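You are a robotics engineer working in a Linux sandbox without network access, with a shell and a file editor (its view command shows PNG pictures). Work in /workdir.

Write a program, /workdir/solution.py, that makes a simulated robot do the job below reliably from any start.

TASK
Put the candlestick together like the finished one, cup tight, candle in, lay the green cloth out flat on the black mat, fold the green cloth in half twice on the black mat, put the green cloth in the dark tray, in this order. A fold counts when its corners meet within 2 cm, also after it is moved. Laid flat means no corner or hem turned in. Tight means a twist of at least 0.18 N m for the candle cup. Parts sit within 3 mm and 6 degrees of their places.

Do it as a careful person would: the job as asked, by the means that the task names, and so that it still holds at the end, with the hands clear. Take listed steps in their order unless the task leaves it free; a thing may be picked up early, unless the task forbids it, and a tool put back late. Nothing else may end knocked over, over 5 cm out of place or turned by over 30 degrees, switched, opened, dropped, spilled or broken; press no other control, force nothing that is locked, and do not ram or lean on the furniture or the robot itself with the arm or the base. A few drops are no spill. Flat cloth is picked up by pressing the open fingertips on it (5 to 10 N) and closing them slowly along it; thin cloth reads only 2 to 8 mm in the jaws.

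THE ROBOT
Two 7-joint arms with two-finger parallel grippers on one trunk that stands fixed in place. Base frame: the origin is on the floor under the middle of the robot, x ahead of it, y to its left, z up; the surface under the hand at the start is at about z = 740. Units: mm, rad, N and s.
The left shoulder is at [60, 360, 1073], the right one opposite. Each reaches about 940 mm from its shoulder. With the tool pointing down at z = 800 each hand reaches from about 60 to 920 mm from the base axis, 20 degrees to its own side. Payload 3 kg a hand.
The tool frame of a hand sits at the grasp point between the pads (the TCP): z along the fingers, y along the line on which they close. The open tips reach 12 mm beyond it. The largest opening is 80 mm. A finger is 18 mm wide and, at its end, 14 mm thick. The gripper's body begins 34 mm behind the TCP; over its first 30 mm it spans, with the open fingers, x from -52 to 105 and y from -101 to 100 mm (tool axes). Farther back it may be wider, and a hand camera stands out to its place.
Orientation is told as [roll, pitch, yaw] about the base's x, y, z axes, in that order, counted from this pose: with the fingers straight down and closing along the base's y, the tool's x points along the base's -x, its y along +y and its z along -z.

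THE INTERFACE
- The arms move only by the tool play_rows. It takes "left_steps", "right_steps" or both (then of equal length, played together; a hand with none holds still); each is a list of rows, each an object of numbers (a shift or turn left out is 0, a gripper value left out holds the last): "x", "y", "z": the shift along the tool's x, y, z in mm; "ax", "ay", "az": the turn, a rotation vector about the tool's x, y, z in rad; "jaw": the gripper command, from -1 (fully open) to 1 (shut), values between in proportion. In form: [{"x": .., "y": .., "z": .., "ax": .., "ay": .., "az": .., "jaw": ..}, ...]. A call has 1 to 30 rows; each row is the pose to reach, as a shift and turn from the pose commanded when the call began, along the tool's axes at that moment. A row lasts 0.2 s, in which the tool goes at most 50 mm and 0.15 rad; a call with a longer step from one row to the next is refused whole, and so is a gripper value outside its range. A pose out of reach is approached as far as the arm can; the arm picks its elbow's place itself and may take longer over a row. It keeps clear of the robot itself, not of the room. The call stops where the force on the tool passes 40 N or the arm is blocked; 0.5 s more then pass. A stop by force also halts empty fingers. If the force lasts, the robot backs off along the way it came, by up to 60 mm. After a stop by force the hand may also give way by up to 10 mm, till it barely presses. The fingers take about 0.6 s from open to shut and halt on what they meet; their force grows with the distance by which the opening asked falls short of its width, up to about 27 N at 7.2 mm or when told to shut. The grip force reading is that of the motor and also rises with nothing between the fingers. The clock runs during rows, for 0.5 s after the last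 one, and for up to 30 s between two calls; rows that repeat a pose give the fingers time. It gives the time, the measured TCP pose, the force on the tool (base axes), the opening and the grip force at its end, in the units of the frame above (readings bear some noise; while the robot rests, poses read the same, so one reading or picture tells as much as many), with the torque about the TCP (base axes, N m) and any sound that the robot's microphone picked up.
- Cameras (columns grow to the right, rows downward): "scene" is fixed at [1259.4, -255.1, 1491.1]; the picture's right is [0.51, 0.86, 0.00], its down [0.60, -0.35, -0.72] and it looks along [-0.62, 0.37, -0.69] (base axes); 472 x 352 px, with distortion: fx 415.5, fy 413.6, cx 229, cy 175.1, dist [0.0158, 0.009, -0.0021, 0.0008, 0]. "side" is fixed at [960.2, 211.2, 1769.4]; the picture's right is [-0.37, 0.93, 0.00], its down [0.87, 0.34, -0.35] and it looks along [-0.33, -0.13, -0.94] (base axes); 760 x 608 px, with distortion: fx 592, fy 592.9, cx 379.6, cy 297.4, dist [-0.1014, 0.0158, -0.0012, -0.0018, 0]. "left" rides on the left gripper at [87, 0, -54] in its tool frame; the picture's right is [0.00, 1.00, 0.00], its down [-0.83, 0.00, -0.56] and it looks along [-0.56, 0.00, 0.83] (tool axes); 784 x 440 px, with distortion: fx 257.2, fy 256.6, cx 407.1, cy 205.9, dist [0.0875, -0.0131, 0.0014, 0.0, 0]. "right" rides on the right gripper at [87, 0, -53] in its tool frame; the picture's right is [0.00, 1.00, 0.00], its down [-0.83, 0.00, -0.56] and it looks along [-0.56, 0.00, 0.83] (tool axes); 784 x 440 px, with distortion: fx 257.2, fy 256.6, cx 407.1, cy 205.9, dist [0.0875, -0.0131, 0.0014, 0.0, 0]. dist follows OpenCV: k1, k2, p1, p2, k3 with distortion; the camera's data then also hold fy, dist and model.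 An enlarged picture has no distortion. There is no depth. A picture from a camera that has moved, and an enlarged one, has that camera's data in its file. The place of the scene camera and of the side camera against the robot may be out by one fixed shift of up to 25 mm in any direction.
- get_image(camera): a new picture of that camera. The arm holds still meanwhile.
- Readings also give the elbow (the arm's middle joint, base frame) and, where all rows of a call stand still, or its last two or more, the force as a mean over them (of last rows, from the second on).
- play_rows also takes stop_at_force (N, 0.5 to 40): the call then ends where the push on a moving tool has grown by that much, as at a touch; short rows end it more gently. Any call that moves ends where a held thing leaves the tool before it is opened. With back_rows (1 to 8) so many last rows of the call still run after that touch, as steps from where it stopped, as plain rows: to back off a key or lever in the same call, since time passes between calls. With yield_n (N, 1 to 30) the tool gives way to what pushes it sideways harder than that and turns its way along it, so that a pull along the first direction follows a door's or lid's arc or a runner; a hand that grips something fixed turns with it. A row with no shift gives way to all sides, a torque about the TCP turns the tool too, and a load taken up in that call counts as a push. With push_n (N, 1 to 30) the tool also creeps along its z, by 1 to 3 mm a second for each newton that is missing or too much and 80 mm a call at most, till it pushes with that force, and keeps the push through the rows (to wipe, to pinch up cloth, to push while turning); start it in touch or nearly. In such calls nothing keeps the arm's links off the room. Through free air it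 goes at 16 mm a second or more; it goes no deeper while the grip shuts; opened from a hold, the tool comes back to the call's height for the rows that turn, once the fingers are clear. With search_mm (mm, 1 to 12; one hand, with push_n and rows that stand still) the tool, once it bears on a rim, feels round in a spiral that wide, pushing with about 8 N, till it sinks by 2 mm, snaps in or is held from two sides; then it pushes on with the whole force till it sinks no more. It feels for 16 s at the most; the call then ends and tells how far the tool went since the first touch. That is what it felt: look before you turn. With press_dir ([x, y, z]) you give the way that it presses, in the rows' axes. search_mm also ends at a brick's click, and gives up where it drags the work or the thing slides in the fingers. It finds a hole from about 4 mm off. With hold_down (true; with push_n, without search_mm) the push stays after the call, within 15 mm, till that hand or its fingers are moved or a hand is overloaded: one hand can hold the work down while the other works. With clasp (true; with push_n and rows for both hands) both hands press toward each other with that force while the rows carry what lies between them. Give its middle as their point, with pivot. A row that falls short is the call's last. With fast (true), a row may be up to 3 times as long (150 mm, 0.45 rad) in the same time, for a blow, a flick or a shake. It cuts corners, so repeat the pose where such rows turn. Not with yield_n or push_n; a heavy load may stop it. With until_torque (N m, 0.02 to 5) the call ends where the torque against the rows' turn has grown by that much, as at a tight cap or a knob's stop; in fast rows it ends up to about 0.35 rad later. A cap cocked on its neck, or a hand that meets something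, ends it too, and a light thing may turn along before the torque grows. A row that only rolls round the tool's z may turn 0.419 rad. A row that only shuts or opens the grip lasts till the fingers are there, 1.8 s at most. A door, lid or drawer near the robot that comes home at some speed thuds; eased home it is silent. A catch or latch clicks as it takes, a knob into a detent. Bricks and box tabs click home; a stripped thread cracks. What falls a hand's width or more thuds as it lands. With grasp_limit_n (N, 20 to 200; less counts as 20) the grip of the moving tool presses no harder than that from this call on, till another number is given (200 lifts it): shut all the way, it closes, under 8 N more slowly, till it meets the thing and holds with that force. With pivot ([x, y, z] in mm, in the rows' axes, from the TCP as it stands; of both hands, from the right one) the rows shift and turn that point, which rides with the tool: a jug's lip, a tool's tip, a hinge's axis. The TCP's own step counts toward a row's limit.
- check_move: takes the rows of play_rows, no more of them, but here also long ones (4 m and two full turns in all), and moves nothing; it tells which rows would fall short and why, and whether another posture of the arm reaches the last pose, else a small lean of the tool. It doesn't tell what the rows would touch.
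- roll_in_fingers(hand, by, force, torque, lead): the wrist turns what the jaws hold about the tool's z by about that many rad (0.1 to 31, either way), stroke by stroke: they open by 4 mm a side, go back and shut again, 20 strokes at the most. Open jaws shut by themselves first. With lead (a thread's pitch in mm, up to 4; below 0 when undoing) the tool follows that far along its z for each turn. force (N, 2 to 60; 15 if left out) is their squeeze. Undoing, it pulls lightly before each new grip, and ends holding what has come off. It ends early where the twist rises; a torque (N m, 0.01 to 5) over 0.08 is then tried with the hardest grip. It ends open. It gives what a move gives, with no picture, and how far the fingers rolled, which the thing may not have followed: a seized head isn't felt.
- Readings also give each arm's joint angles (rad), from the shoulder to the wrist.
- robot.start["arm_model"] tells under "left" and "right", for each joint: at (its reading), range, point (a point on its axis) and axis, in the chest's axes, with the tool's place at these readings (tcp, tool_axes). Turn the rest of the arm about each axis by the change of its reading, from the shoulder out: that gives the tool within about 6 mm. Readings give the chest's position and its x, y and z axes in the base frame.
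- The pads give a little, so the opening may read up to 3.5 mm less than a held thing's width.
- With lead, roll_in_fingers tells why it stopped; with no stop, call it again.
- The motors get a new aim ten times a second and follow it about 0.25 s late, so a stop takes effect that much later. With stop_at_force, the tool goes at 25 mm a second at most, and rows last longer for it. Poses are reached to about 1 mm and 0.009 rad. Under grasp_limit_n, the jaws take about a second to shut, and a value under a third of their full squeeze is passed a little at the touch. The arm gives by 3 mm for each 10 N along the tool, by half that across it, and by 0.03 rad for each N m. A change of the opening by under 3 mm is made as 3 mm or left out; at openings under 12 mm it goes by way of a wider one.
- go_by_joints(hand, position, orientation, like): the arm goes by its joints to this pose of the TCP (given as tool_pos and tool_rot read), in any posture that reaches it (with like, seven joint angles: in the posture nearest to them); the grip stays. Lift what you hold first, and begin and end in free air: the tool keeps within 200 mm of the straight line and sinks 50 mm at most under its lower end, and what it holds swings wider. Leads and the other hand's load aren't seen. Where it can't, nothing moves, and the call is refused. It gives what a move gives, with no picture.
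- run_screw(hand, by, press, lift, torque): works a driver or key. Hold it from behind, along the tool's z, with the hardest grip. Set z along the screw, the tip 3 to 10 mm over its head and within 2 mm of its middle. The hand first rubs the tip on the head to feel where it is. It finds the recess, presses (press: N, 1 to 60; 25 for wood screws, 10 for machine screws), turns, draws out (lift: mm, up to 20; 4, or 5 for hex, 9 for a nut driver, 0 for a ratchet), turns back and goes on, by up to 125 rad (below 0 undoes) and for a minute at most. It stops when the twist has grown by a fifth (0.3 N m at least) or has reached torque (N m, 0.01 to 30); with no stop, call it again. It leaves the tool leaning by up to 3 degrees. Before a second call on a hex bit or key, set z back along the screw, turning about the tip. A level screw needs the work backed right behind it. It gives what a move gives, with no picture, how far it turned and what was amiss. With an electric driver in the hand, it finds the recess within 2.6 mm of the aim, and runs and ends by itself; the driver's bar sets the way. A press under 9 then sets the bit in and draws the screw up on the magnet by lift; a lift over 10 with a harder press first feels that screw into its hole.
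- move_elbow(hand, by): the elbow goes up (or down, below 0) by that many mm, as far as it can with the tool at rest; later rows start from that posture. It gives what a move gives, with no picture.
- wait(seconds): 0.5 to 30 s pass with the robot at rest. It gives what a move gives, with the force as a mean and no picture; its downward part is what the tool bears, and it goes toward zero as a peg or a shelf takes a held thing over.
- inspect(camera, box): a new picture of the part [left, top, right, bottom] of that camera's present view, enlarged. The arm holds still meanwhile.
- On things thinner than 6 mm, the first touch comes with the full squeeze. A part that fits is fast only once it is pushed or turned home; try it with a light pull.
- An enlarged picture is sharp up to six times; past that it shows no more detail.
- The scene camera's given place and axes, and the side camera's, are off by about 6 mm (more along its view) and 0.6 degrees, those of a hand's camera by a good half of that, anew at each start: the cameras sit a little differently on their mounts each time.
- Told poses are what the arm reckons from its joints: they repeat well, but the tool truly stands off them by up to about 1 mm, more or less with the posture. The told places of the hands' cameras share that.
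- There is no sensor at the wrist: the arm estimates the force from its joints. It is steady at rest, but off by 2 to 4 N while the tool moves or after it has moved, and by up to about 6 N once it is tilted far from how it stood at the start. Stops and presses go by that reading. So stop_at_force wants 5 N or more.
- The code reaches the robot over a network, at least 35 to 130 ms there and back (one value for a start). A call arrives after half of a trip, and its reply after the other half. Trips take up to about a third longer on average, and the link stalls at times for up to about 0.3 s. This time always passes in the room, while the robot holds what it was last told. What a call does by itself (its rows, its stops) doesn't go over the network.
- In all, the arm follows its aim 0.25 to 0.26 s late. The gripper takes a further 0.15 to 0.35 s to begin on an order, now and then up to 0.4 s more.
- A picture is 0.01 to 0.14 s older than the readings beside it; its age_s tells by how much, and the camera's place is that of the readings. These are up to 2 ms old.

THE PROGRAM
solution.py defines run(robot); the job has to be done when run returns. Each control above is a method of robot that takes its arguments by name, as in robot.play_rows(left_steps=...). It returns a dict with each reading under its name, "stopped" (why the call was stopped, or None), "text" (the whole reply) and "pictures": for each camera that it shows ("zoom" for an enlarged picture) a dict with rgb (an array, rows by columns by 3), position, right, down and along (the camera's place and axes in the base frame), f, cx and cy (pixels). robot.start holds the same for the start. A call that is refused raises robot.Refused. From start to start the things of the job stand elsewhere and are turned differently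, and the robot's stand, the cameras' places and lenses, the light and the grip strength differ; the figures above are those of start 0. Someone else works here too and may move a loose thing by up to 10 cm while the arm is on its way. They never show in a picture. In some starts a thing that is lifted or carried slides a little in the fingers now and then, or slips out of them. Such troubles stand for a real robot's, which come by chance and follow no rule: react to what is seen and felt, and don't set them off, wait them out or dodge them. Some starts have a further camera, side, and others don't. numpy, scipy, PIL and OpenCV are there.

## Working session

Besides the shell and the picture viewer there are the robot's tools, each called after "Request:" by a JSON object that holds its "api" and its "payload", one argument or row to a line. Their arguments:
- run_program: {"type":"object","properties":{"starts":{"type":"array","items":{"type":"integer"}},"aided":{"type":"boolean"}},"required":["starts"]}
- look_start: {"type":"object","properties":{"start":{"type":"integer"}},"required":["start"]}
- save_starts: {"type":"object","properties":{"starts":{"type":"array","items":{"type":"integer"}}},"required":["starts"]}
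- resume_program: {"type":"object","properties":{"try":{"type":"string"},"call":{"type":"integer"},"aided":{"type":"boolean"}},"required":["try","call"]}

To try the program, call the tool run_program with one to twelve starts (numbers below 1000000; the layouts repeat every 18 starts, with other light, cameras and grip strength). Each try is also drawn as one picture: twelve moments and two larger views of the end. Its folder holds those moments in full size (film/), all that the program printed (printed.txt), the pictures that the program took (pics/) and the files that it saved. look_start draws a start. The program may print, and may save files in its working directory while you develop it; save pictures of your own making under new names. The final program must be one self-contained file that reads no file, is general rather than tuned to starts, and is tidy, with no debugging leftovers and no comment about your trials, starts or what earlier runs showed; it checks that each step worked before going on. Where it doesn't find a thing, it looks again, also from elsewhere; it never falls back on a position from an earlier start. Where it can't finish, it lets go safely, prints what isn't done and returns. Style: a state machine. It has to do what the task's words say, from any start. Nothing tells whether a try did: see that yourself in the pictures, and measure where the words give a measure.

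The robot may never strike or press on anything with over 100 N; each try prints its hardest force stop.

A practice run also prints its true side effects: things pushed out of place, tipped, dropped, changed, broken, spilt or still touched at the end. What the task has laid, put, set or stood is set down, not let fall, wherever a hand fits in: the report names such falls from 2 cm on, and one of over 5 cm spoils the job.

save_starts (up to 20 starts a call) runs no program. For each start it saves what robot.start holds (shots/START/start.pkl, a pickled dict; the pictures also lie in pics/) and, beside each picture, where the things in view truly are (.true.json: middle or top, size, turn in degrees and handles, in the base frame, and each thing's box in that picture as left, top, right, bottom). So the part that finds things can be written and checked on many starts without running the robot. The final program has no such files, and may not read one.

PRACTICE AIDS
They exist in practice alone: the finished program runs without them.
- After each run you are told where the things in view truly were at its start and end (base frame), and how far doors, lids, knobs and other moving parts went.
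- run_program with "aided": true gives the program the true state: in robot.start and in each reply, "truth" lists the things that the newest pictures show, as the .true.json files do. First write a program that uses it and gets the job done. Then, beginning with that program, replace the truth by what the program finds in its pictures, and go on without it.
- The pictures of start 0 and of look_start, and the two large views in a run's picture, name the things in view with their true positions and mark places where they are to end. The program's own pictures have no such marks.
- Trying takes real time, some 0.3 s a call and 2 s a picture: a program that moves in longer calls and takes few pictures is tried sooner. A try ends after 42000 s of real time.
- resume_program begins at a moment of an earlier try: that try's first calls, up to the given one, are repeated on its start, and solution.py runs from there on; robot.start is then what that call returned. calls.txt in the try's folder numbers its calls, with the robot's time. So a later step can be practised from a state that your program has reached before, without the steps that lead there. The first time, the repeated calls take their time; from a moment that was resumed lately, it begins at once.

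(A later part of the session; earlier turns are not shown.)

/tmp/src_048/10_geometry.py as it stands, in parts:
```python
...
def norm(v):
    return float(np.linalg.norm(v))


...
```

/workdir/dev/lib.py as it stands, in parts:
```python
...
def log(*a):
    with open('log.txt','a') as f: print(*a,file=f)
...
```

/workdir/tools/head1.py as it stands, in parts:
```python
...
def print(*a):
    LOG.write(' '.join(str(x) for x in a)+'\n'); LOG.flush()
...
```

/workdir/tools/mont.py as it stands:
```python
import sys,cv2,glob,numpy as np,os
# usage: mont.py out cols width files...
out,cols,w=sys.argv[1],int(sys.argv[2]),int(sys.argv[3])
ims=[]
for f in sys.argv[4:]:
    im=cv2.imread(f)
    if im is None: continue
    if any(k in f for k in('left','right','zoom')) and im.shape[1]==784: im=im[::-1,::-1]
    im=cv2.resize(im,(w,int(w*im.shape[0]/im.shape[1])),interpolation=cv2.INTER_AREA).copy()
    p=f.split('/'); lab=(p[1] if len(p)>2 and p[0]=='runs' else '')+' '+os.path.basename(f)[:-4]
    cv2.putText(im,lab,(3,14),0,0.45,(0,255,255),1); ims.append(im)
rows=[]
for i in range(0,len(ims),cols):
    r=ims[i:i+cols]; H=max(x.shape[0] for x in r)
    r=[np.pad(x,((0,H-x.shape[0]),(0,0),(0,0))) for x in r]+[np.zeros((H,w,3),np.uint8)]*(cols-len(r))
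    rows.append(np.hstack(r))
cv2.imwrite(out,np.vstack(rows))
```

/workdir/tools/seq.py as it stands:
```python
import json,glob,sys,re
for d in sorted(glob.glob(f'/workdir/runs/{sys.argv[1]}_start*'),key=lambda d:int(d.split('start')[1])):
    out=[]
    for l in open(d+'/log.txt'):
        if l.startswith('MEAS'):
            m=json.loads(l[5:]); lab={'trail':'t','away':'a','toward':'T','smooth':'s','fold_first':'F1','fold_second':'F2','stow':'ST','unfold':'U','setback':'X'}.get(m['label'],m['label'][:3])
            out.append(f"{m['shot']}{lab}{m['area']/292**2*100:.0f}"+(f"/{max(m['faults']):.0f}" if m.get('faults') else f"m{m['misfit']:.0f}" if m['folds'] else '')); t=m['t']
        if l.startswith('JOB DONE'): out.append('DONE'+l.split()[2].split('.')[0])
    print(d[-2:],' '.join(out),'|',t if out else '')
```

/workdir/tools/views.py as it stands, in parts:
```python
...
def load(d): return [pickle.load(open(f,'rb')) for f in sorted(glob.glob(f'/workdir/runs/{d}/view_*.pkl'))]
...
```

```bash
cd /workdir; ls runs | tr '\n' ' '; cat > /tmp/ast.py <<'E'
import glob,json,pickle,cv2,numpy as np
ims=[]
for d in sorted(glob.glob('/workdir/runs/045_start*')):
    V=''; K=[]
    for l in open(d+'/log.txt'):
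        if l.startswith('V '): V=l[2:].strip().replace('"','')
        if l.startswith('KEEP'):
            m=json.loads(l[5:])
            if m['label']=='astride': a=m['k']
            if m['label'].startswith('shut'):
                pair=[]
                for k in (a,m['k']):
                    v=pickle.load(open(f'{d}/view_{k:03d}.pkl','rb')); im=np.ascontiguousarray(v['rgb'][40:330,250:560,::-1]); pair.append(im)
                im=np.hstack(pair); cv2.putText(im,f"{d[-2:]} {V} {m['label']}",(3,15),0,0.5,(0,255,255),1); ims.append(im)
print(len(ims))
while len(ims)%3: ims.append(ims[0]*0)
cv2.imwrite('/tmp/ast.png',np.vstack([np.hstack(ims[i:i+3]) for i in range(0,len(ims),3)]))
E
cd /tmp; mv ast.py w/astx.py; cd w; python astx.py
```

```text
002_start0 003_start0 003_start2 004_start0 005_start0 005_start1 005_start2 005_start4 005_start5 005_start6 006_start16 006_start2 006_start4 006_start5 006_start7 006_start8 007_start0 007_start1 007_start10 007_start11 007_start2 007_start3 007_start4 007_start5 007_start6 007_start7 007_start8 007_start9 008_start8 009_start0 009_start1 009_start10 009_start11 009_start2 009_start3 009_start4 009_start5 009_start6 009_start7 009_start8 009_start9 010_start0 011_start0 011_start1 011_start10 011_start11 011_start2 011_start3 011_start4 011_start5 011_start6 011_start7 011_start8 011_start9 012_start0 012_start1 012_start10 012_start11 012_start2 012_start3 012_start4 012_start5 012_start6 012_start7 012_start8 012_start9 013_start0 013_start1 013_start11 013_start17 013_start2 013_start3 013_start4 013_start5 013_start6 013_start7 013_start8 013_start9 014_start0 014_start1 014_start10 014_start12 014_start13 014_start2 014_start3 014_start4 014_start5 014_start6 014_start7 014_start8 015_start0 015_start1 015_start10 015_start11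 015_start2 015_start3 015_start4 015_start5 015_start6 015_start7 015_start8 015_start9 016_start0 016_start1 016_start10 016_start11 016_start2 016_start3 016_start4 016_start5 016_start6 016_start7 016_start8 016_start9 017_start0 018_start0 019_start0 020_start0 021_start12 021_start13 021_start14 021_start15 021_start16 021_start17 021_start18 021_start19 021_start20 021_start21 021_start22 021_start23 022_start24 022_start25 022_start26 022_start27 022_start28 022_start29 022_start30 022_start31 022_start32 022_start33 022_start34 022_start35 023_start0 024_start35 025_start35 026_start35 027_start35 028_start35 029_start36 029_start37 029_start38 029_start39 029_start40 029_start41 029_start42 029_start43 029_start44 029_start45 029_start46 029_start47 030_start41 031_start41 032_start41 033_start41 034_start41 035_start41 036_start41 037_start41 038_start41 039_start41 040_start41 041_start41 042_start41 043_start41 044_start41 045_start48 045_start49 045_start50 045_start51 045_start52 045_start53 045_start54 045_start55 045_start56 045_start57 045_start58 045_start59 046_start60 046_start61 046_start62 046_start63 046_start64 046_start65 046_start66 046_start67 046_start68 046_start69 046_start70 046_start71 047_start1 048_start72 048_start73 048_start74 048_start75 048_start76 048_start77 048_start78 048_start79 048_start80 048_start81 048_start82 048_start83 15
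```

View /tmp/ast.png

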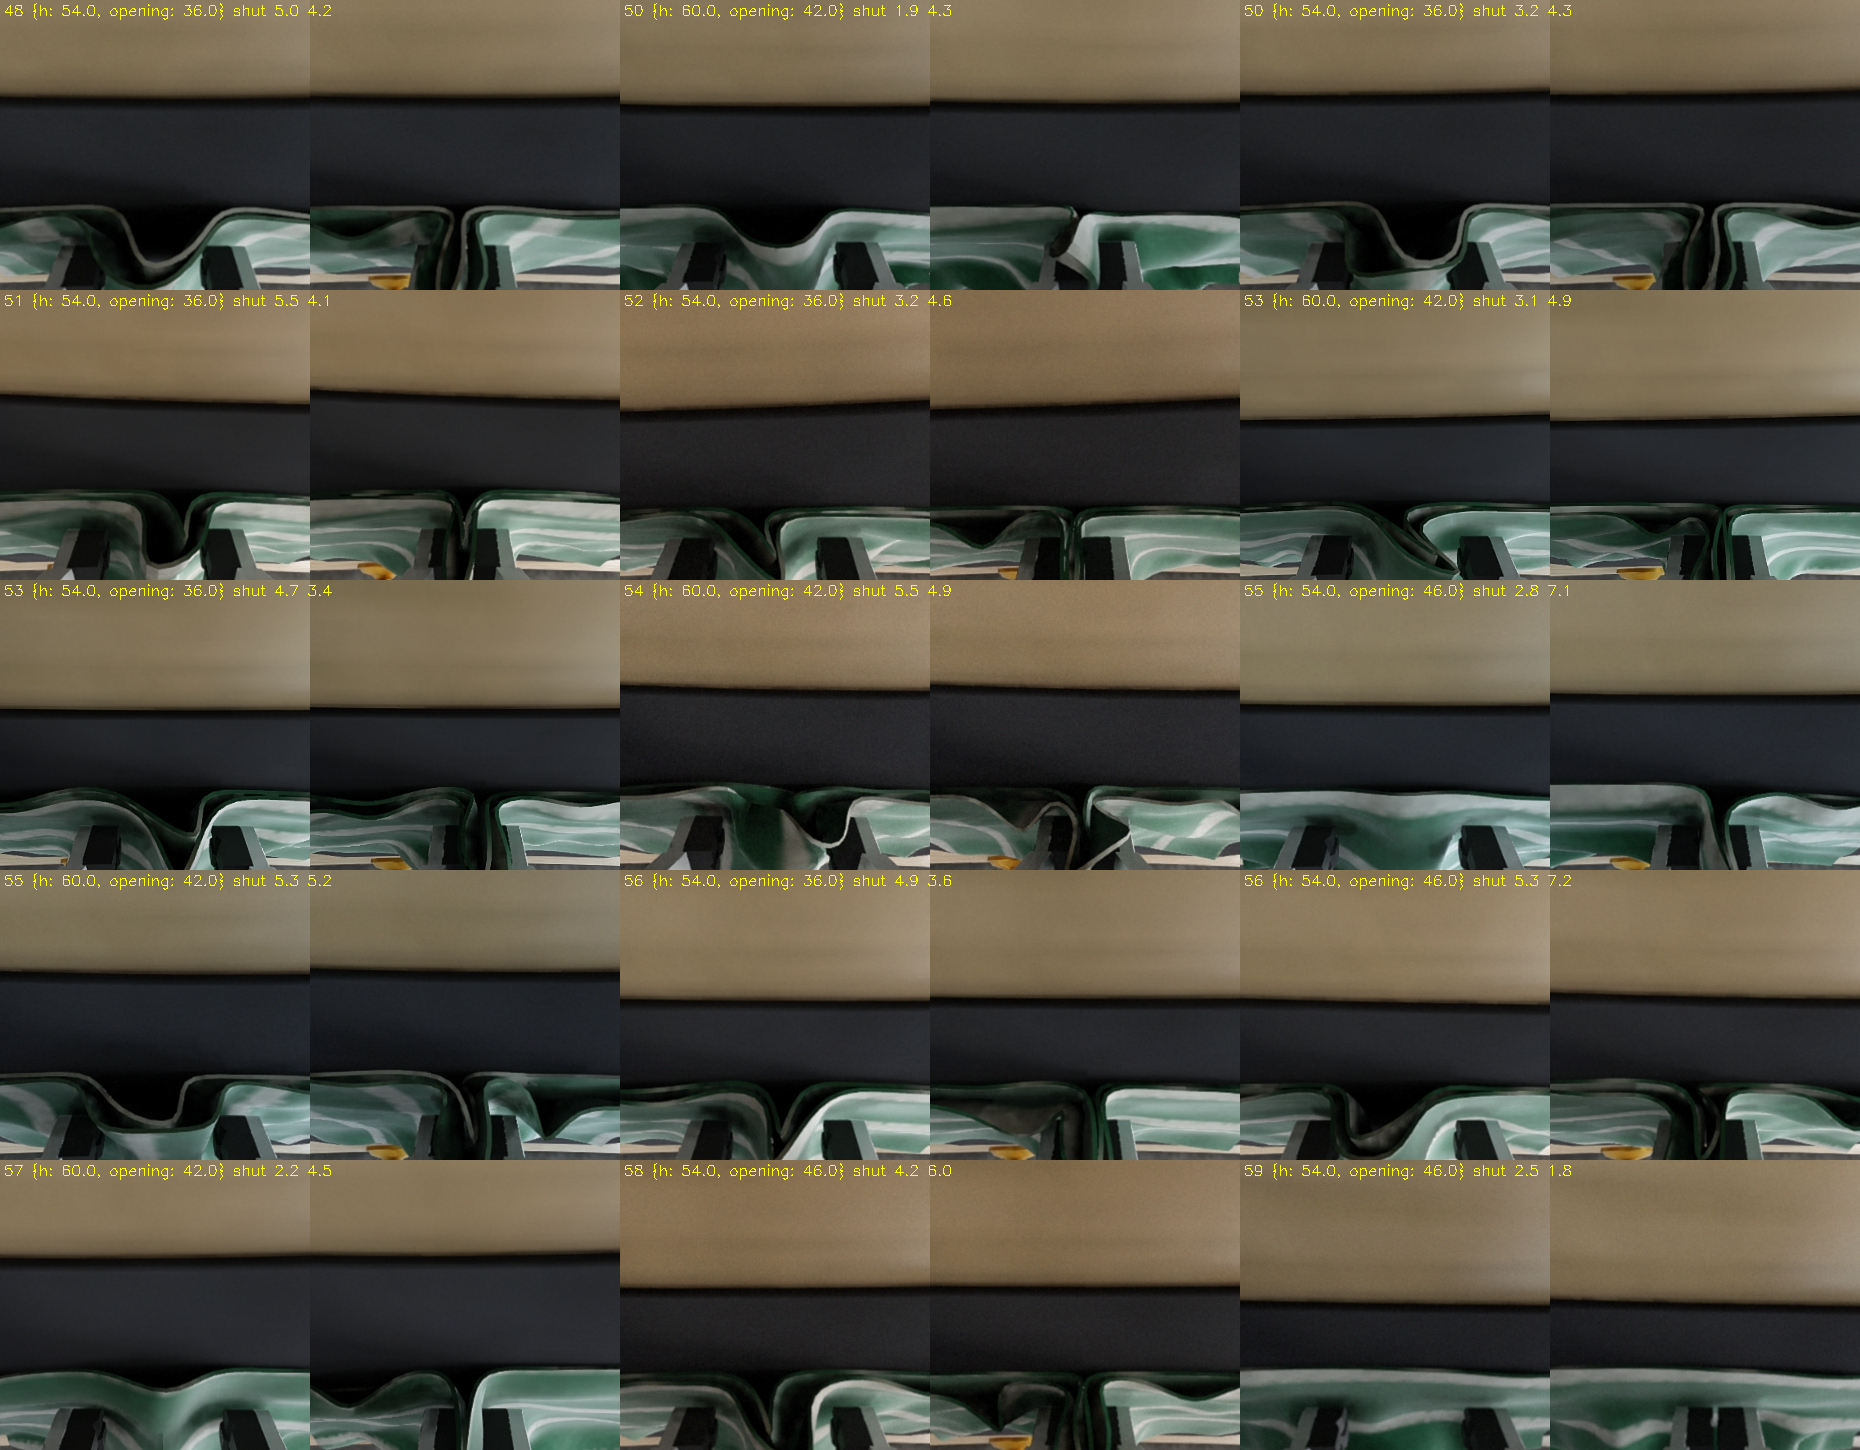

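```bash
cd /workdir; cat tools/flat.py; cat tools/zs.py; grep -h "lies_open\|truth" runs/046_start60/log.txt | cut -c1-250 | head -12
```

```text
import sys,glob,json,numpy as np,cv2
np.set_printoptions(suppress=True,precision=0,linewidth=220)
ims=[]
for run in sys.argv[1:]:
  for d in sorted(glob.glob(f'/workdir/runs/{run}_start*'),key=lambda d:int(d.split('start')[-1])):
    for l in open(d+'/log.txt'):
        if l.startswith('MEAS'):
            m=json.loads(l[5:])
            if m['folds']==0 and m['corners'] and m['area']>.93*292**2 and m['label']!='smooth':
                c=np.array(m['corners']); P=np.array(m['pts']); o=[int(np.argmin(np.linalg.norm(c[:,:2]-p,axis=1))) for p in P]
                print(d[-2:],f"#{m['shot']:2d}",f"{m['label']:6s}",'z',c[o,2]-742,'in',np.linalg.norm(c[o,:2]-P,axis=1),'m',round(m['misfit']),np.array(m['sides']),np.array(m['gaps']),round(m['area']/292**2,3),m['open'])
                im=cv2.imread(f"{d}/top_{m['shot']:02d}.png")[30:410,30:410]; im=cv2.resize(im,(240,240),interpolation=cv2.INTER_AREA); cv2.putText(im,f"{d[-2:]}#{m['shot']} m{m['misfit']:.0f}",(40,120),0,.6,(0,0,255),2); ims.append(im)
while len(ims)%8: ims.append(0*ims[0])
cv2.imwrite('/workdir/view/a.png',np.vstack([np.hstack(ims[i:i+8]) for i in range(0,len(ims),8)]))
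exec(open('/workdir/tools/survey.py').read())
import json
def zooms(d):
    zs=sorted(glob.glob(d+'/pics/*_zoom.png'),key=lambda f:int(os.path.basename(f).split('_')[0]))
    ns=[int(l.split()[0][1:]) for l in open(d+'/log.txt') if l.startswith('  #') and l.split()[1]=='inspect']
    return dict(zip(ns,zs))
def meas(d):
    Z=zooms(d); out=[]; n=None
    for l in open(d+'/log.txt'):
        if l.startswith('RECT'): n=int(l.split()[2])
        if l.startswith('MEAS'):
            m=json.loads(l[5:]); m['file']=Z.get(n); m['slant']=Z.get(m['n']) if m['n']!=n else None; m['dir']=d; out.append(m)
    return out
def viewof(m,f=None): return mk(f or m['file'],True,'right' if m['folds']==0 else 'left')
def crop(v,p,r=45,px=240,z=745.):
    g=S.Grid(np.array(p[:2])-r,np.array(p[:2])+r,2*r/px); return np.ascontiguousarray(v.sample(S.at(g.xy,z))[:px,:px][::-1,::-1,::-1])
SIGHT 33 foot 0 z955 yaw1.52 fit 0.84 at 774.96 -165.67 moved -1.04 2.33 lean 0.00 0.00 truth [776.0, -167.0, 810.0] 0 -98.0
SIGHT 36 foot 0 z905 yaw1.52 fit 0.80 at 774.81 -165.74 moved -0.15 -0.07 lean 0.00 0.00 truth [776.0, -167.0, 810.0] 0 -98.0
SIGHT 47 foot 0 z955 yaw1.52 fit 0.81 at 603.87 -390.17 moved -1.43 0.00 lean 0.00 0.00 truth [605.0, -391.0, 810.0] 0 -98.0
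SIGHT 51 foot 0 z955 yaw-1.62 fit 0.85 at 605.69 -392.50 moved 1.81 -2.33 lean 0.00 0.00 truth [605.0, -391.0, 810.0] 0 -98.0
SIGHT 54 ball 0 z955 yaw-1.41 fit 0.93 at 604.20 -138.26 moved -0.13 0.91 lean 0.00 0.00 truth [605.0, -139.0, 753.0] 0 -121.0
SIGHT 57 ball 0 z790 yaw-1.41 fit 0.89 at 604.65 -138.78 moved 0.44 -0.52 lean 0.00 0.00 truth [605.0, -139.0, 753.0] 0 -121.0
SIGHT 63 foot 0 z954 yaw-1.41 fit 0.83 at 605.04 -391.47 moved 0.26 -0.13 lean 0.00 0.00 truth [605.0, -391.0, 810.0] 0 -98.0
SIGHT 69 foot 0 z907 yaw-1.41 fit 0.87 at 604.87 -391.13 moved -0.17 0.33 lean 0.00 0.00 truth [605.0, -391.0, 810.0] 0 -98.0
SIGHT 78 stem 1 z955 yaw-1.71 fit 0.93 at 717.39 -300.02 moved 0.39 0.65 lean 0.00 0.00 truth [718.0, -300.0, 765.0] 0 -96.0
SIGHT 81 stem 1 z814 yaw-1.71 fit 0.75 at 717.39 -300.31 moved 0.00 -0.30 lean 0.00 0.00 truth [718.0, -300.0, 765.0] 0 -96.0
SIGHT 86 foot 1 z955 yaw-1.71 fit 0.84 at 604.78 -391.98 moved -0.26 -0.52 lean 0.00 0.00 truth [606.0, -392.0, 810.0] 0 -98.0
SIGHT 92 foot 1 z938 yaw-1.71 fit 0.87 at 605.11 -391.98 moved 0.33 0.00 lean 0.00 0.00 truth [606.0, -392.0, 810.0] 0 -98.0
```

```bash
cd /workdir; cat > tools/tuck.py <<'E'
import sys,glob,json,numpy as np
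np.set_printoptions(suppress=True,precision=0,linewidth=220)
rows=[]
for run in sys.argv[1:]:
  for d in sorted(glob.glob(f'/workdir/runs/{run}_start*'),key=lambda d:int(d.split('start')[-1])):
    M=[json.loads(l[5:]) for l in open(d+'/log.txt') if l.startswith('MEAS')]
    for i,m in enumerate(M):
        if m['folds']==0 and m['corners'] and m['area']>.95*292**2:
            c=np.array(m['corners']); P=np.array(m['pts']); o=[np.argmin(np.linalg.norm(c[:,:2]-p,axis=1)) for p in P]; c=c[o]
            inw=(P.mean(0)-P); inw/=np.linalg.norm(inw,axis=1)[:,None]
            short=((c[:,:2]-P)*inw).sum(1); f=m.get('faults')
            nxt=M[i+1]['label'] if i+1<len(M) else ''
            rows.append((max(f) if f else m['misfit'],f"{d[-2:]} {m['shot']:2d} {m['label'][:6]:6s}->{nxt[:6]:6s} a{m['area']/292**2*100:.0f} f{np.array(f) if f else None} m{m['misfit']:.0f} gaps{np.array(m['gaps'])} sides{np.array(m['sides'])} TRUE in{short} z{c[:,2]-743} {m['open']}"))
for r in sorted(rows): 
    if r[0]<19: print(r[1])
E
python tools/tuck.py 046 | cut -c1-220
```

```text
69  5 smooth->fold_f a102 f[4. 4. 2. 2.] m9 gaps[1. 2. 0. 2.] sides[285. 294. 293. 301.] TRUE in[-1.  1. -0.  2.] z[0. 0. 0. 0.] 0.99
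64  5 smooth->fold_f a101 f[4. 3. 2. 2.] m7 gaps[ 3. -1.  1.  2.] sides[293. 290. 291. 299.] TRUE in[8. 3. 0. 0.] z[14.  9.  0.  0.] 0.98
61 22 away  ->fold_f a101 f[3. 4. 4. 1.] m7 gaps[ 1.  0. -3. -2.] sides[293. 289. 285. 298.] TRUE in[-1.  4.  0.  0.] z[ 1. 11. 10.  4.] 0.98
69 18 away  ->fold_f a101 f[4. 6. 2. 3.] m7 gaps[-1. -4.  0.  0.] sides[285. 292. 293. 294.] TRUE in[-1. -4.  0.  1.] z[4. 5. 3. 2.] 0.98
63 19 smooth->fold_f a102 f[6. 4. 6. 6.] m6 gaps[ 4. -6.  1. -1.] sides[288. 289. 289. 297.] TRUE in[ 3. -2. 11.  3.] z[ 0. 10. 16. 10.] 0.97
65 24 smooth->fold_f a101 f[6. 7. 7. 3.] m6 gaps[4. 3. 0. 0.] sides[295. 288. 290. 297.] TRUE in[ 5.  4. -2.  3.] z[8. 8. 0. 5.] 0.99
66 17 smooth->fold_f a99 f[6. 7. 5. 2.] m8 gaps[ 4. -2. -4.  0.] sides[285. 297. 284. 299.] TRUE in[ 6.  6. -1. -1.] z[ 6. 19. 11.  0.] 0.96
62 22 toward->fold_f a103 f[8. 4. 3. 6.] m8 gaps[ 5. -9.  2.  4.] sides[288. 295. 293. 297.] TRUE in[ 4. -2. 15.  5.] z[ 3. 12. 19.  0.] 0.96
71  6 away  ->fold_f a101 f[8. 8. 4. 4.] m13 gaps[ 2. -5. -1.  2.] sides[279. 290. 290. 300.] TRUE in[ 2. -3.  4.  1.] z[ 0. 15. 16.  1.] 0.98
60 28 smooth->fold_f a100 f[8. 8. 5. 4.] m12 gaps[ 1. -5.  1.  3.] sides[280. 286. 295. 294.] TRUE in[0. 2. 7. 1.] z[ 0. 13. 17.  0.] 0.97
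67 17 smooth->fold_f a100 f[8. 8. 8. 6.] m13 gaps[ 5.  1. -5.  0.] sides[290. 285. 279. 298.] TRUE in[ 5. -0.  6.  1.] z[ 5.  2. 22.  4.] 0.96
62 11 smooth->fold_f a99 f[5. 5. 8. 3.] m12 gaps[-0. -4. -4.  1.] sides[283. 296. 280. 294.] TRUE in[-2.  3.  4.  1.] z[ 2. 13. 17.  1.] 0.96
68 12 smooth->fold_f a101 f[4. 4. 8. 8.] m22 gaps[ 1.  1. -4. -5.] sides[290. 294. 270. 302.] TRUE in[ 0.  9. -3. -0.] z[ 0. 17.  8.  0.] 0.97
66  4 smooth->fold_f a100 f[4. 8. 8. 4.] m10 gaps[2. 2. 1. 2.] sides[294. 282. 295. 297.] TRUE in[2. 1. 8. 1.] z[ 2.  3. 19.  0.] 0.98
63  5 smooth->fold_f a100 f[8. 3. 7. 8.] m13 gaps[-7.  0.  1. -1.] sides[280. 292. 279. 292.] TRUE in[-3.  5. -1.  1.] z[10. 13.  0.  0.] 0.96
69 16 toward->smooth a101 f[3. 8. 4. 5.] m5 gaps[-1. -3. -1.  3.] sides[289. 289. 294. 294.] TRUE in[ 2. -3.  1.  5.] z[10.  5.  6.  4.] 0.97
63 15 away  ->toward a103 f[5. 4. 3. 9.] m9 gaps[ 3.  3. -2.  6.] sides[295. 288. 297. 295.] TRUE in[ 1.  9. -0.  6.] z[-2. 14.  0.  4.] 0.98
66  3 away  ->smooth a99 f[4. 9. 9. 8.] m11 gaps[2. 0. 3. 0.] sides[292. 281. 290. 297.] TRUE in[ 0. -0. 13.  1.] z[ 2.  3. 23.  0.] 0.97
71  4 toward->smooth a101 f[9. 9. 2. 3.] m17 gaps[-8.  1.  1.  2.] sides[275. 296. 291. 295.] TRUE in[-4.  3. -1.  2.] z[0. 6. 0. 0.] 0.98
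65 13 toward->smooth a100 f[9. 9. 8. 8.] m12 gaps[ 2.  1. -1.  2.] sides[289. 280. 287. 287.] TRUE in[ 2.  3. -0.  1.] z[ 0. 10. 14.  0.] 0.96
65 14 smooth->fold_f a100 f[5. 8. 9. 9.] m13 gaps[ 2.  2. -3.  2.] sides[292. 279. 287. 290.] TRUE in[ 1.  4. -0.  1.] z[ 0. 10. 14.  0.] 0.97
66 16 away  ->smooth a99 f[9. 9. 6. 2.] m8 gaps[ 4.  2. -5.  1.] sides[286. 297. 284. 300.] TRUE in[ 7. 10. -1.  0.] z[ 7. 21. 11.  0.] 0.96
60 24 away  ->toward a100 f[8. 8. 7. 9.] m10 gaps[ 4. -3. -0.  6.] sides[285. 286. 293. 294.] TRUE in[3. 3. 7. 4.] z[ 0. 12. 18.  0.] 0.96
62 10 away  ->smooth a99 f[9. 9. 9. 4.] m12 gaps[ 0. -0. -5.  3.] sides[281. 296. 280. 295.] TRUE in[-1.  3.  3.  2.] z[ 2. 14. 17.  1.] 0.95
60  8 smooth->fold_f a101 f[3. 9. 9. 6.] m13 gaps[-0. -5.  6. -0.] sides[279. 294. 291. 296.] TRUE in[-0. -2. 11.  1.] z[ 0.  5. 13.  5.] 0.97
62  8 toward->smooth a98 f[8. 5. 9. 9.] m9 gaps[ 5.  4. -0. -1.] sides[299. 296. 283. 292.] TRUE in[3. 2. 4. 2.] z[ 0.  0. 11.  1.] 0.94
69 17 smooth->away   a101 f[4. 9. 4. 6.] m6 gaps[-1. -4. -2.  4.] sides[288. 289. 293. 295.] TRUE in[ 3. -3.  0.  6.] z[10.  5.  6.  4.] 0.97
63 18 away  ->smooth a101 f[ 5.  5. 10. 10.] m10 gaps[ 3. -7. -2. -1.] sides[287. 291. 282. 295.] TRUE in[ 3. -3. 13.  5.] z[ 0. 10. 17. 12.] 0.97
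61  7 smooth->fold_f a101 f[10. 10.  4.  3.] m15 gaps[ 3. -5.  0.  0.] sides[277. 293. 291. 299.] TRUE in[ 1. -2.  5. -0.] z[ 0. 15. 14.  2.] 0.97
67 13 smooth->toward a100 f[ 4. 10. 10.  2.] m7 gaps[ 2.  4. -0. -0.] sides[293. 289. 287. 296.] TRUE in[ 3.  4.  3. -1.] z[7. 9. 3. 0.] 0.96
61  5 smooth->away   a101 f[10. 10.  2.  2.] m10 gaps[-3.  1. -0.  0.] sides[282. 294. 291. 297.] TRUE in[ 9.  4. -1. -1.] z[0. 7. 0. 0.] 0.98
71  5 smooth->away   a101 f[10. 10.  2.  2.] m15 gaps[-6.  0.  1.  1.] sides[277. 294. 289. 296.] TRUE in[ 0.  0. -1.  1.] z[0. 5. 0. 0.] 0.98
68 21 smooth->fold_f a99 f[ 8. 11. 11.  4.] m11 gaps[1. 7. 3. 3.] sides[288. 291. 294. 295.] TRUE in[0. 6. 2. 3.] z[2. 2. 0. 4.] 0.97
61  6 away  ->smooth a101 f[11. 11.  4.  4.] m14 gaps[ 4. -5. -2. -1.] sides[278. 294. 291. 298.] TRUE in[ 2. -1.  4. -1.] z[ 0. 15. 14.  2.] 0.97
69  4 toward->smooth a100 f[11.  8.  9.  9.] m23 gaps[-9.  2.  0. -4.] sides[269. 294. 278. 298.] TRUE in[-8. -0. -1. -1.] z[2. 0. 0. 0.] 0.96
61  4 toward->smooth a100 f[10.  9. 11. 11.] m15 gaps[-4.  2. -0. -5.] sides[277. 294. 278. 296.] TRUE in[-3.  4. -1. -1.] z[0. 8. 0. 1.] 0.96
66 15 smooth->away   a99 f[11.  6.  6. 11.] m20 gaps[ 7.  1. -4. -6.] sides[293. 288. 272. 300.] TRUE in[ 6. -1. -1. -4.] z[ 0.  0. 10.  2.] 0.97
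68  5 smooth->away   a99 f[12. 12. 12. 12.] m13 gaps[-0.  1.  1.  2.] sides[279. 290. 284. 297.] TRUE in[10.  7. -1.  4.] z[ 0. 14.  0.  0.] 0.95
63 13 toward->smooth a98 f[12. 12.  7.  8.] m13 gaps[  4.   2.   2. -10.] sides[285. 289. 279. 292.] TRUE in[14.  1.  6. -6.] z[ 0.  0. 10. 10.] 0.94
63 14 smooth->away   a98 f[12. 12.  6.  4.] m8 gaps[ 5.  1.  2. -5.] sides[285. 290. 285. 292.] TRUE in[14.  1.  6. -1.] z[ 0.  0. 10. 11.] 0.95
63 29 smooth->fold_f a100 f[12. 12.  4.  6.] m11 gaps[ 0.  7. -0.  3.] sides[285. 294. 294. 294.] TRUE in[-1. 20.  2.  7.] z[1. 0. 7. 9.] 0.97
68  8 smooth->away   a99 f[12. 12.  7. 12.] m24 gaps[ 2.  2. -4. -8.] sides[280. 297. 268. 296.] TRUE in[14.  3. -0. -8.] z[ 0.  3. 11.  0.] 0.97
68  6 away  ->toward a102 f[12.  4.  7.  6.] m13 gaps[ 8.  1. -4.  4.] sides[294. 296. 288. 298.] TRUE in[4. 3. 1. 2.] z[-2.  6. 11.  0.] 0.97
60 26 smooth->away   a99 f[13. 13.  4.  9.] m10 gaps[ 6. -0. -0.  5.] sides[286. 292. 295. 288.] TRUE in[6. 5. 5. 3.] z[ 0. 13. 14.  0.] 0.95
60 19 smooth->toward a100 f[ 7. 13. 13.  6.] m10 gaps[ 1. -1.  6.  2.] sides[284. 284. 290. 296.] TRUE in[ 1.  5. 14.  1.] z[ 0. 15. 19.  0.] 0.97
63 17 smooth->away   a99 f[ 5.  4. 13. 13.] m8 gaps[3. 2. 2. 5.] sides[294. 293. 284. 297.] TRUE in[ 0.  7.  2. 16.] z[ 0. 12.  0.  0.] 0.95
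60  7 away  ->smooth a101 f[ 8.  9. 13. 13.] m14 gaps[ 0. -5.  9. -1.] sides[278. 293. 288. 297.] TRUE in[-0. -3. 15.  0.] z[ 0.  5. 14.  8.] 0.97
68 10 smooth->toward a101 f[13. 13.  6.  2.] m10 gaps[ 5.  0. -7.  1.] sides[282. 292. 284. 300.] TRUE in[ 3. 13. -3.  2.] z[ 0. 18.  9.  2.] 0.97
68 20 away  ->smooth a99 f[14. 14. 10.  4.] m12 gaps[2. 8. 1. 2.] sides[284. 292. 294. 295.] TRUE in[1. 6. 1. 3.] z[3. 0. 4. 4.] 0.96
62  9 smooth->away   a99 f[ 7.  4.  5. 14.] m8 gaps[ 5.  3. -0. -7.] sides[297. 295. 287. 295.] TRUE in[4. 3. 2. 5.] z[0. 0. 6. 0.] 0.95
63 28 toward->smooth a99 f[14. 14.  7. 10.] m14 gaps[-0.  2.  0.  4.] sides[278. 295. 289. 288.] TRUE in[-1.  9.  2.  9.] z[ 1.  0.  7. 13.] 0.96
66 26 smooth->away   a97 f[14. 14.  9.  7.] m12 gaps[-1.  4.  1.  4.] sides[280. 284. 287. 295.] TRUE in[ 8.  2. -0.  6.] z[0. 0. 0. 0.] 0.93
67 12 away  ->smooth a97 f[ 3. 14. 14. 14.] m20 gaps[ 0.  2.  3. -1.] sides[291. 289. 272. 296.] TRUE in[ 2.  4.  3. -0.] z[7. 8. 0. 0.] 0.94
68  4 toward->smooth a99 f[13. 13. 14. 14.] m10 gaps[-2.  1.  0. -1.] sides[282. 290. 284. 297.] TRUE in[ 4.  9. -0.  4.] z[ 0. 17.  0.  0.] 0.94
67 16 away  ->smooth a99 f[ 6.  8. 14. 14.] m19 gaps[ 4.  0. -1. -2.] sides[290. 286. 273. 297.] TRUE in[ 5.  1. 11. -0.] z[ 5.  2. 24.  6.] 0.97
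60  6 smooth->away   a99 f[ 6.  5. 15. 15.] m11 gaps[ 2. -0.  3.  2.] sides[287. 295. 281. 297.] TRUE in[ 5.  2.  1. 13.] z[6. 8. 0. 0.] 0.95
66 25 toward->smooth a97 f[15. 15. 11. 10.] m11 gaps[-2.  7.  1. -1.] sides[285. 284. 284. 292.] TRUE in[0. 6. 1. 1.] z[0. 0. 0. 1.] 0.94
61 18 toward->smooth a96 f[15. 15. 12. 12.] m22 gaps[  2.   4. -10.   2.] sides[282. 292. 270. 295.] TRUE in[13.  2. -5. 11.] z[ 0.  0. 12.  0.] 0.93
68  9 away  ->smooth a101 f[15. 15.  7.  2.] m12 gaps[ 4. -1. -8.  1.] sides[280. 292. 283. 298.] TRUE in[ 2. 13. -4.  1.] z[ 0. 18.  9.  2.] 0.97
67 26 smooth->       a99 f[ 5. 15. 15.  3.] m26 gaps[-1. -5. -2.  2.] sides[293. 266. 293. 294.] TRUE in[2. 9. 1. 5.] z[ 6. 17. 10. 13.] 0.95
66 14 toward->smooth a97 f[14. 14. 16. 16.] m21 gaps[ 0.  2. -4. -0.] sides[278. 291. 271. 297.] TRUE in[2. 1. 2. 3.] z[ 0.  0. 16.  0.] 0.93
68  7 toward->smooth a99 f[11. 10.  6. 16.] m24 gaps[ -2.  -2.  -3. -11.] sides[272. 298. 268. 297.] TRUE in[ 11.   1.   0. -11.] z[ 0.  6. 11.  2.] 0.94
60 21 smooth->setbac a98 f[15. 15. 16. 16.] m14 gaps[ 4. -2.  6.  2.] sides[278. 288. 282. 297.] TRUE in[14.  5. 14. 11.] z[ 0. 14. 19.  0.] 0.93
61 19 smooth->setbac a96 f[16. 16. 12. 12.] m23 gaps[  4.   4. -11.   2.] sides[282. 290. 269. 295.] TRUE in[14.  1. -6. 12.] z[ 0.  0. 12.  0.] 0.93
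60 27 away  ->smooth a100 f[ 8.  8. 16. 11.] m17 gaps[ 1. -4. 11.  3.] sides[281. 286. 295. 295.] TRUE in[ 1.  3. 21.  1.] z[ 0. 13. 21.  1.] 0.96
68 11 toward->smooth a99 f[17. 17.  8.  8.] m25 gaps[-8.  3. -6. -4.] sides[267. 295. 271. 298.] TRUE in[-6. 15. -3.  1.] z[ 2. 20.  8.  0.] 0.96
65 23 toward->smooth a100 f[17. 12.  4.  5.] m16 gaps[10.  4. -0.  1.] sides[290. 291. 291. 294.] TRUE in[18.  4. -2.  4.] z[20.  8.  0.  5.] 0.98
67 11 toward->away   a96 f[ 4. 14. 18. 18.] m34 gaps[ -1.  -5. -10.  -5.] sides[287. 268. 258. 292.] TRUE in[ 0. -4.  6. -2.] z[ 6.  0. 20.  3.] 0.91
67 25 away  ->smooth a99 f[ 5. 18. 18. 10.] m27 gaps[-0. -4. -4.  7.] sides[292. 265. 290. 294.] TRUE in[ 2. 11.  0. 13.] z[ 6. 17. 14. 18.] 0.94
63  4 toward->smooth a99 f[18. 18. 10. 10.] m17 gaps[ 4.  1.  1. -2.] sides[275. 292. 279. 295.] TRUE in[14. 10. -1.  7.] z[15. 18.  0.  0.] 0.95
60 18 away  ->smooth a100 f[ 8. 13. 18. 13.] m13 gaps[2. 0. 8. 1.] sides[282. 284. 289. 296.] TRUE in[ 1.  9. 24.  1.] z[ 0. 18. 17.  0.] 0.97
63 16 toward->smooth a98 f[12.  6. 18. 18.] m11 gaps[-4.  2.  2.  7.] sides[282. 293. 284. 296.] TRUE in[-4.  7.  2. 20.] z[ 1. 12.  0.  0.] 0.93
60 20 toward->smooth a97 f[15. 15. 19. 19.] m15 gaps[ 5. -1.  9.  1.] sides[280. 289. 284. 295.] TRUE in[15.  6. 17. 13.] z[ 0. 14. 20.  0.] 0.94
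64  4 toward->smooth a97 f[19. 19.  4. 12.] m16 gaps[7. 1. 0. 4.] sides[276. 292. 295. 292.] TRUE in[15.  7.  0.  3.] z[14. 17.  0.  0.] 0.93
60  5 toward->smooth a98 f[10. 10. 19. 19.] m16 gaps[-5. -3.  3.  2.] sides[276. 295. 278. 298.] TRUE in[2. 3. 1. 8.] z[ 9. 14.  0.  1.] 0.93
```

```bash
cd /workdir; python tools/seq.py 046; python tools/seq.py 045
```

```text
60 1jud20 2t31 3a83 4a99/38 5T98/19 6s99/15 7a101/13 8s101/9 9F151m10 10X24m45 11U26 12t29 13a56 14a61 15a84 16T97/30 17a98/24 18a100/18 19s100/13 20T97/19 21s98/16 22X90/48 23X49 24a100/9 25T97/25 26s99/13 27a100/16 28s100/8 29F151m8 30F227m10 31ST27m20 | 1674.0
61 1jud20 2t30 3a73 4T100/11 5s101/10 6a101/11 7s101/10 8F152m5 9F227m6 10ST27m5 DONE878 11U22 12X22 13t29 14t38 15a66 16t32 17a74 18T96/15 19s96/16 20X92/29 21X48 22a101/4 23F152m7 24F227m4 25ST27m10 DONE1515 | 1515.6
62 1jud21 2t28 3a68 4a82 5t33 6T84 7a93/41 8T98/9 9s99/14 10a99/9 11s99/8 12F152m4 13F226m7 14ST27m7 DONE1157 15U22 16t37 17T33 18a38 19a67 20a90 21s92/40 22T103/8 23F152m7 24F226m6 25ST26m8 DONE1628 | 1628.7
63 1jud20 2t30 3a68 4T99/18 5s100/8 6F152m6 7X49m42 8X49m42 9U28 10t47 11a95/26 12s96/23 13T98/12 14s98/12 15a103/9 16T98/18 17s99/13 18a101/10 19s102/6 20F152m9 21F227m16 22U19 23t25 24t54 25a59 26t33 27a72 28T99/14 29s100/12 30F152m9 31F227m7 32ST27m9 DONE1645 | 1645.6
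64 1jud20 2t30 3a60 4T97/19 5s101/4 6F152m7 7F227m6 8ST27m5 9X27m6 10X27m6 11X27m6 12X27m6 13X27m6 14X27m5 15X27m5 16X27m6 | 709.3
65 1jud20 2t29 3a64 4X63 5a46 6t41 7a22 8t39 9a51 10t43 11a60 12a84 13T100/9 14s100/9 15F151m8 16F226m8 17s26m10 18ST27m14 19U21 20t46 21T84 22a91/66 23T100/17 24s101/7 25F152m3 26F235m144 | 1501.1
66 1jud20 2t42 3a99/9 4s100/8 5F152m15 6U26 7t26 8t21 9t26 10t22 11t33 12a50 13a77 14T97/16 15s99/11 16a99/9 17s99/7 18F152m9 19F228m23 20U22 21t29 22t31 23t37 24a88 25T97/15 26s97/14 27a92/29 28s92/28 | 1472.0
67 1jud20 2t42 3a57 4t41 5a53 6a49 7t37 8a47 9t33 10a89 11T96/18 12a97/14 13s100/10 14T97/34 15s98/22 16a99/14 17s100/8 18F152m17 19U25 20t24 21t39 22T38 23a74 24T94/33 25a99/18 26s99/15 | 1601.7
68 1jud20 2t33 3a73 4T99/14 5s99/12 6a102/12 7T99/16 8s99/12 9a101/15 10s101/13 11T99/17 12s101/8 13F151m6 14F227m7 15ST27m13 16U17 17t43 18a41 19T47 20a99/14 21s99/11 22F151m7 23F226m4 24ST27m11 DONE1407 | 1407.2
69 1jud20 2t33 3a82 4T100/11 5s102/4 6F152m6 7F228m16 8U36 9a40 10a55 11t38 12a41 13a38 14t32 15a78 16T101/8 17s101/9 18a101/6 19F153m7 20F227m10 21ST28m18 22U20 23t18 24t23 25t35 26T55 | 1437.7
70  | 
71 1jud20 2t30 3a50 4T101/9 5s101/10 6a101/8 7F152m3 8F227m6 9ST27m10 10X27m10 11X27m9 12X27m9 13X27m9 14X27m10 15X27m10 16X27m10 17X27m9 | 793.1
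48 120 2t31 3a39 4a47 5T45 6a43 7t30 8a57 9T98 10s100 11a101 12s100 13T99 14s99 15a100 16s101 17F152m4 18X27m147 | 799.0
49 120 2t32 3T47 4a50 5t40 6X40 7a72 8a81 9t26 10t27 11a49 12t36 13t34 14T38 15a42 16X42 17a48 18a55 19T100 20s101 | 819.3
50 120 2t32 3T44 4a73 5T99 6a101 7s102 8F152m11 9F229m30 10ST31m33 11U33 12a68 13a85 14T99 15s100 16a102 17T100 18s100 19a102 20s102 21F153m7 22X27m148 | 947.3
51 120 2t37 3T67 4a88 5a99 6s100 7F152m12 8F228m16 9ST28m17 DONE400 10U32 11a37 12t30 13a35 14a55 15t39 16T96 17s96 18a97 | 796.7
52 120 2t35 3T47 4a58 5X58 6a56 7T97 8s100 9a101 10a101 11s102 12F152m6 13F227m5 14ST27m5 DONE609 | 609.1
53 120 2t37 3T52 4a65 5T99 6s101 7F151m8 8F227m7 9ST28m17 DONE403 10U18 11t33 12a46 13a60 14a99 15s100 16F152m6 17F227m9 18ST28m11 | 802.8
54 120 2t36 3T45 4a63 5T96 6s99 7a100 8s101 9F152m6 10X26m153 11U22 12t25 13t42 14T75 15a70 16a90 17a94 18T97 19s101 | 843.4
55 120 2t30 3a54 4a65 5T98 6s98 7F151m6 8F227m29 9ST28m28 DONE396 10U29 11t39 12a51 13a98 14s98 15F151m10 16F226m7 17ST27m6 DONE765 | 765.2
56 120 2t30 3T53 4a101 5F153m5 6F227m5 7ST27m7 DONE313 8U25 9t36 10a60 11a83 12T101 13a100 14s99 15F152m6 16F228m22 17ST29m26 DONE759 | 759.9
57 120 2t38 3T45 4a47 5T97 6s99 7a87 8T86 9a100 10s100 11T97 12s98 13a88 14T97 15s97 16a98 17T99 18s100 19F153m16 20F229m20 21ST29m22 DONE924 | 924.7
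58 120 2t30 3a60 4a47 5t37 6a60 7T98 8s99 9a102 10F153m7 11F227m7 12ST27m8 13U20 14t31 15t40 16a45 17t33 18a37 | 772.4
59 120 2t29 3a54 4T100 5a101 6F151m11 7X26m157 8U30 9t31 10a56 11T84 12a98 13s99 14T98 15s99 16a100 17T98 18s99 | 821.6
```

```bash
cd /workdir; python tools/mont.py /tmp/m2.png 8 240 runs/048_start80/top_{13,14,15,16,17,18,19,20}.png runs/048_start82/top_{08,09,10,11,12,13,14,15,16,17,18,19,20,21,22,23}.png runs/048_start83/top_{22,23,24,25,26,27,28,29,30,31,32,33,34,35,36,37,38,39,40,41,42,43,44,45}.png runs/048_start75/top_{11,12,13,14,15,16,17,18}.png
```

```text
(no output)
```

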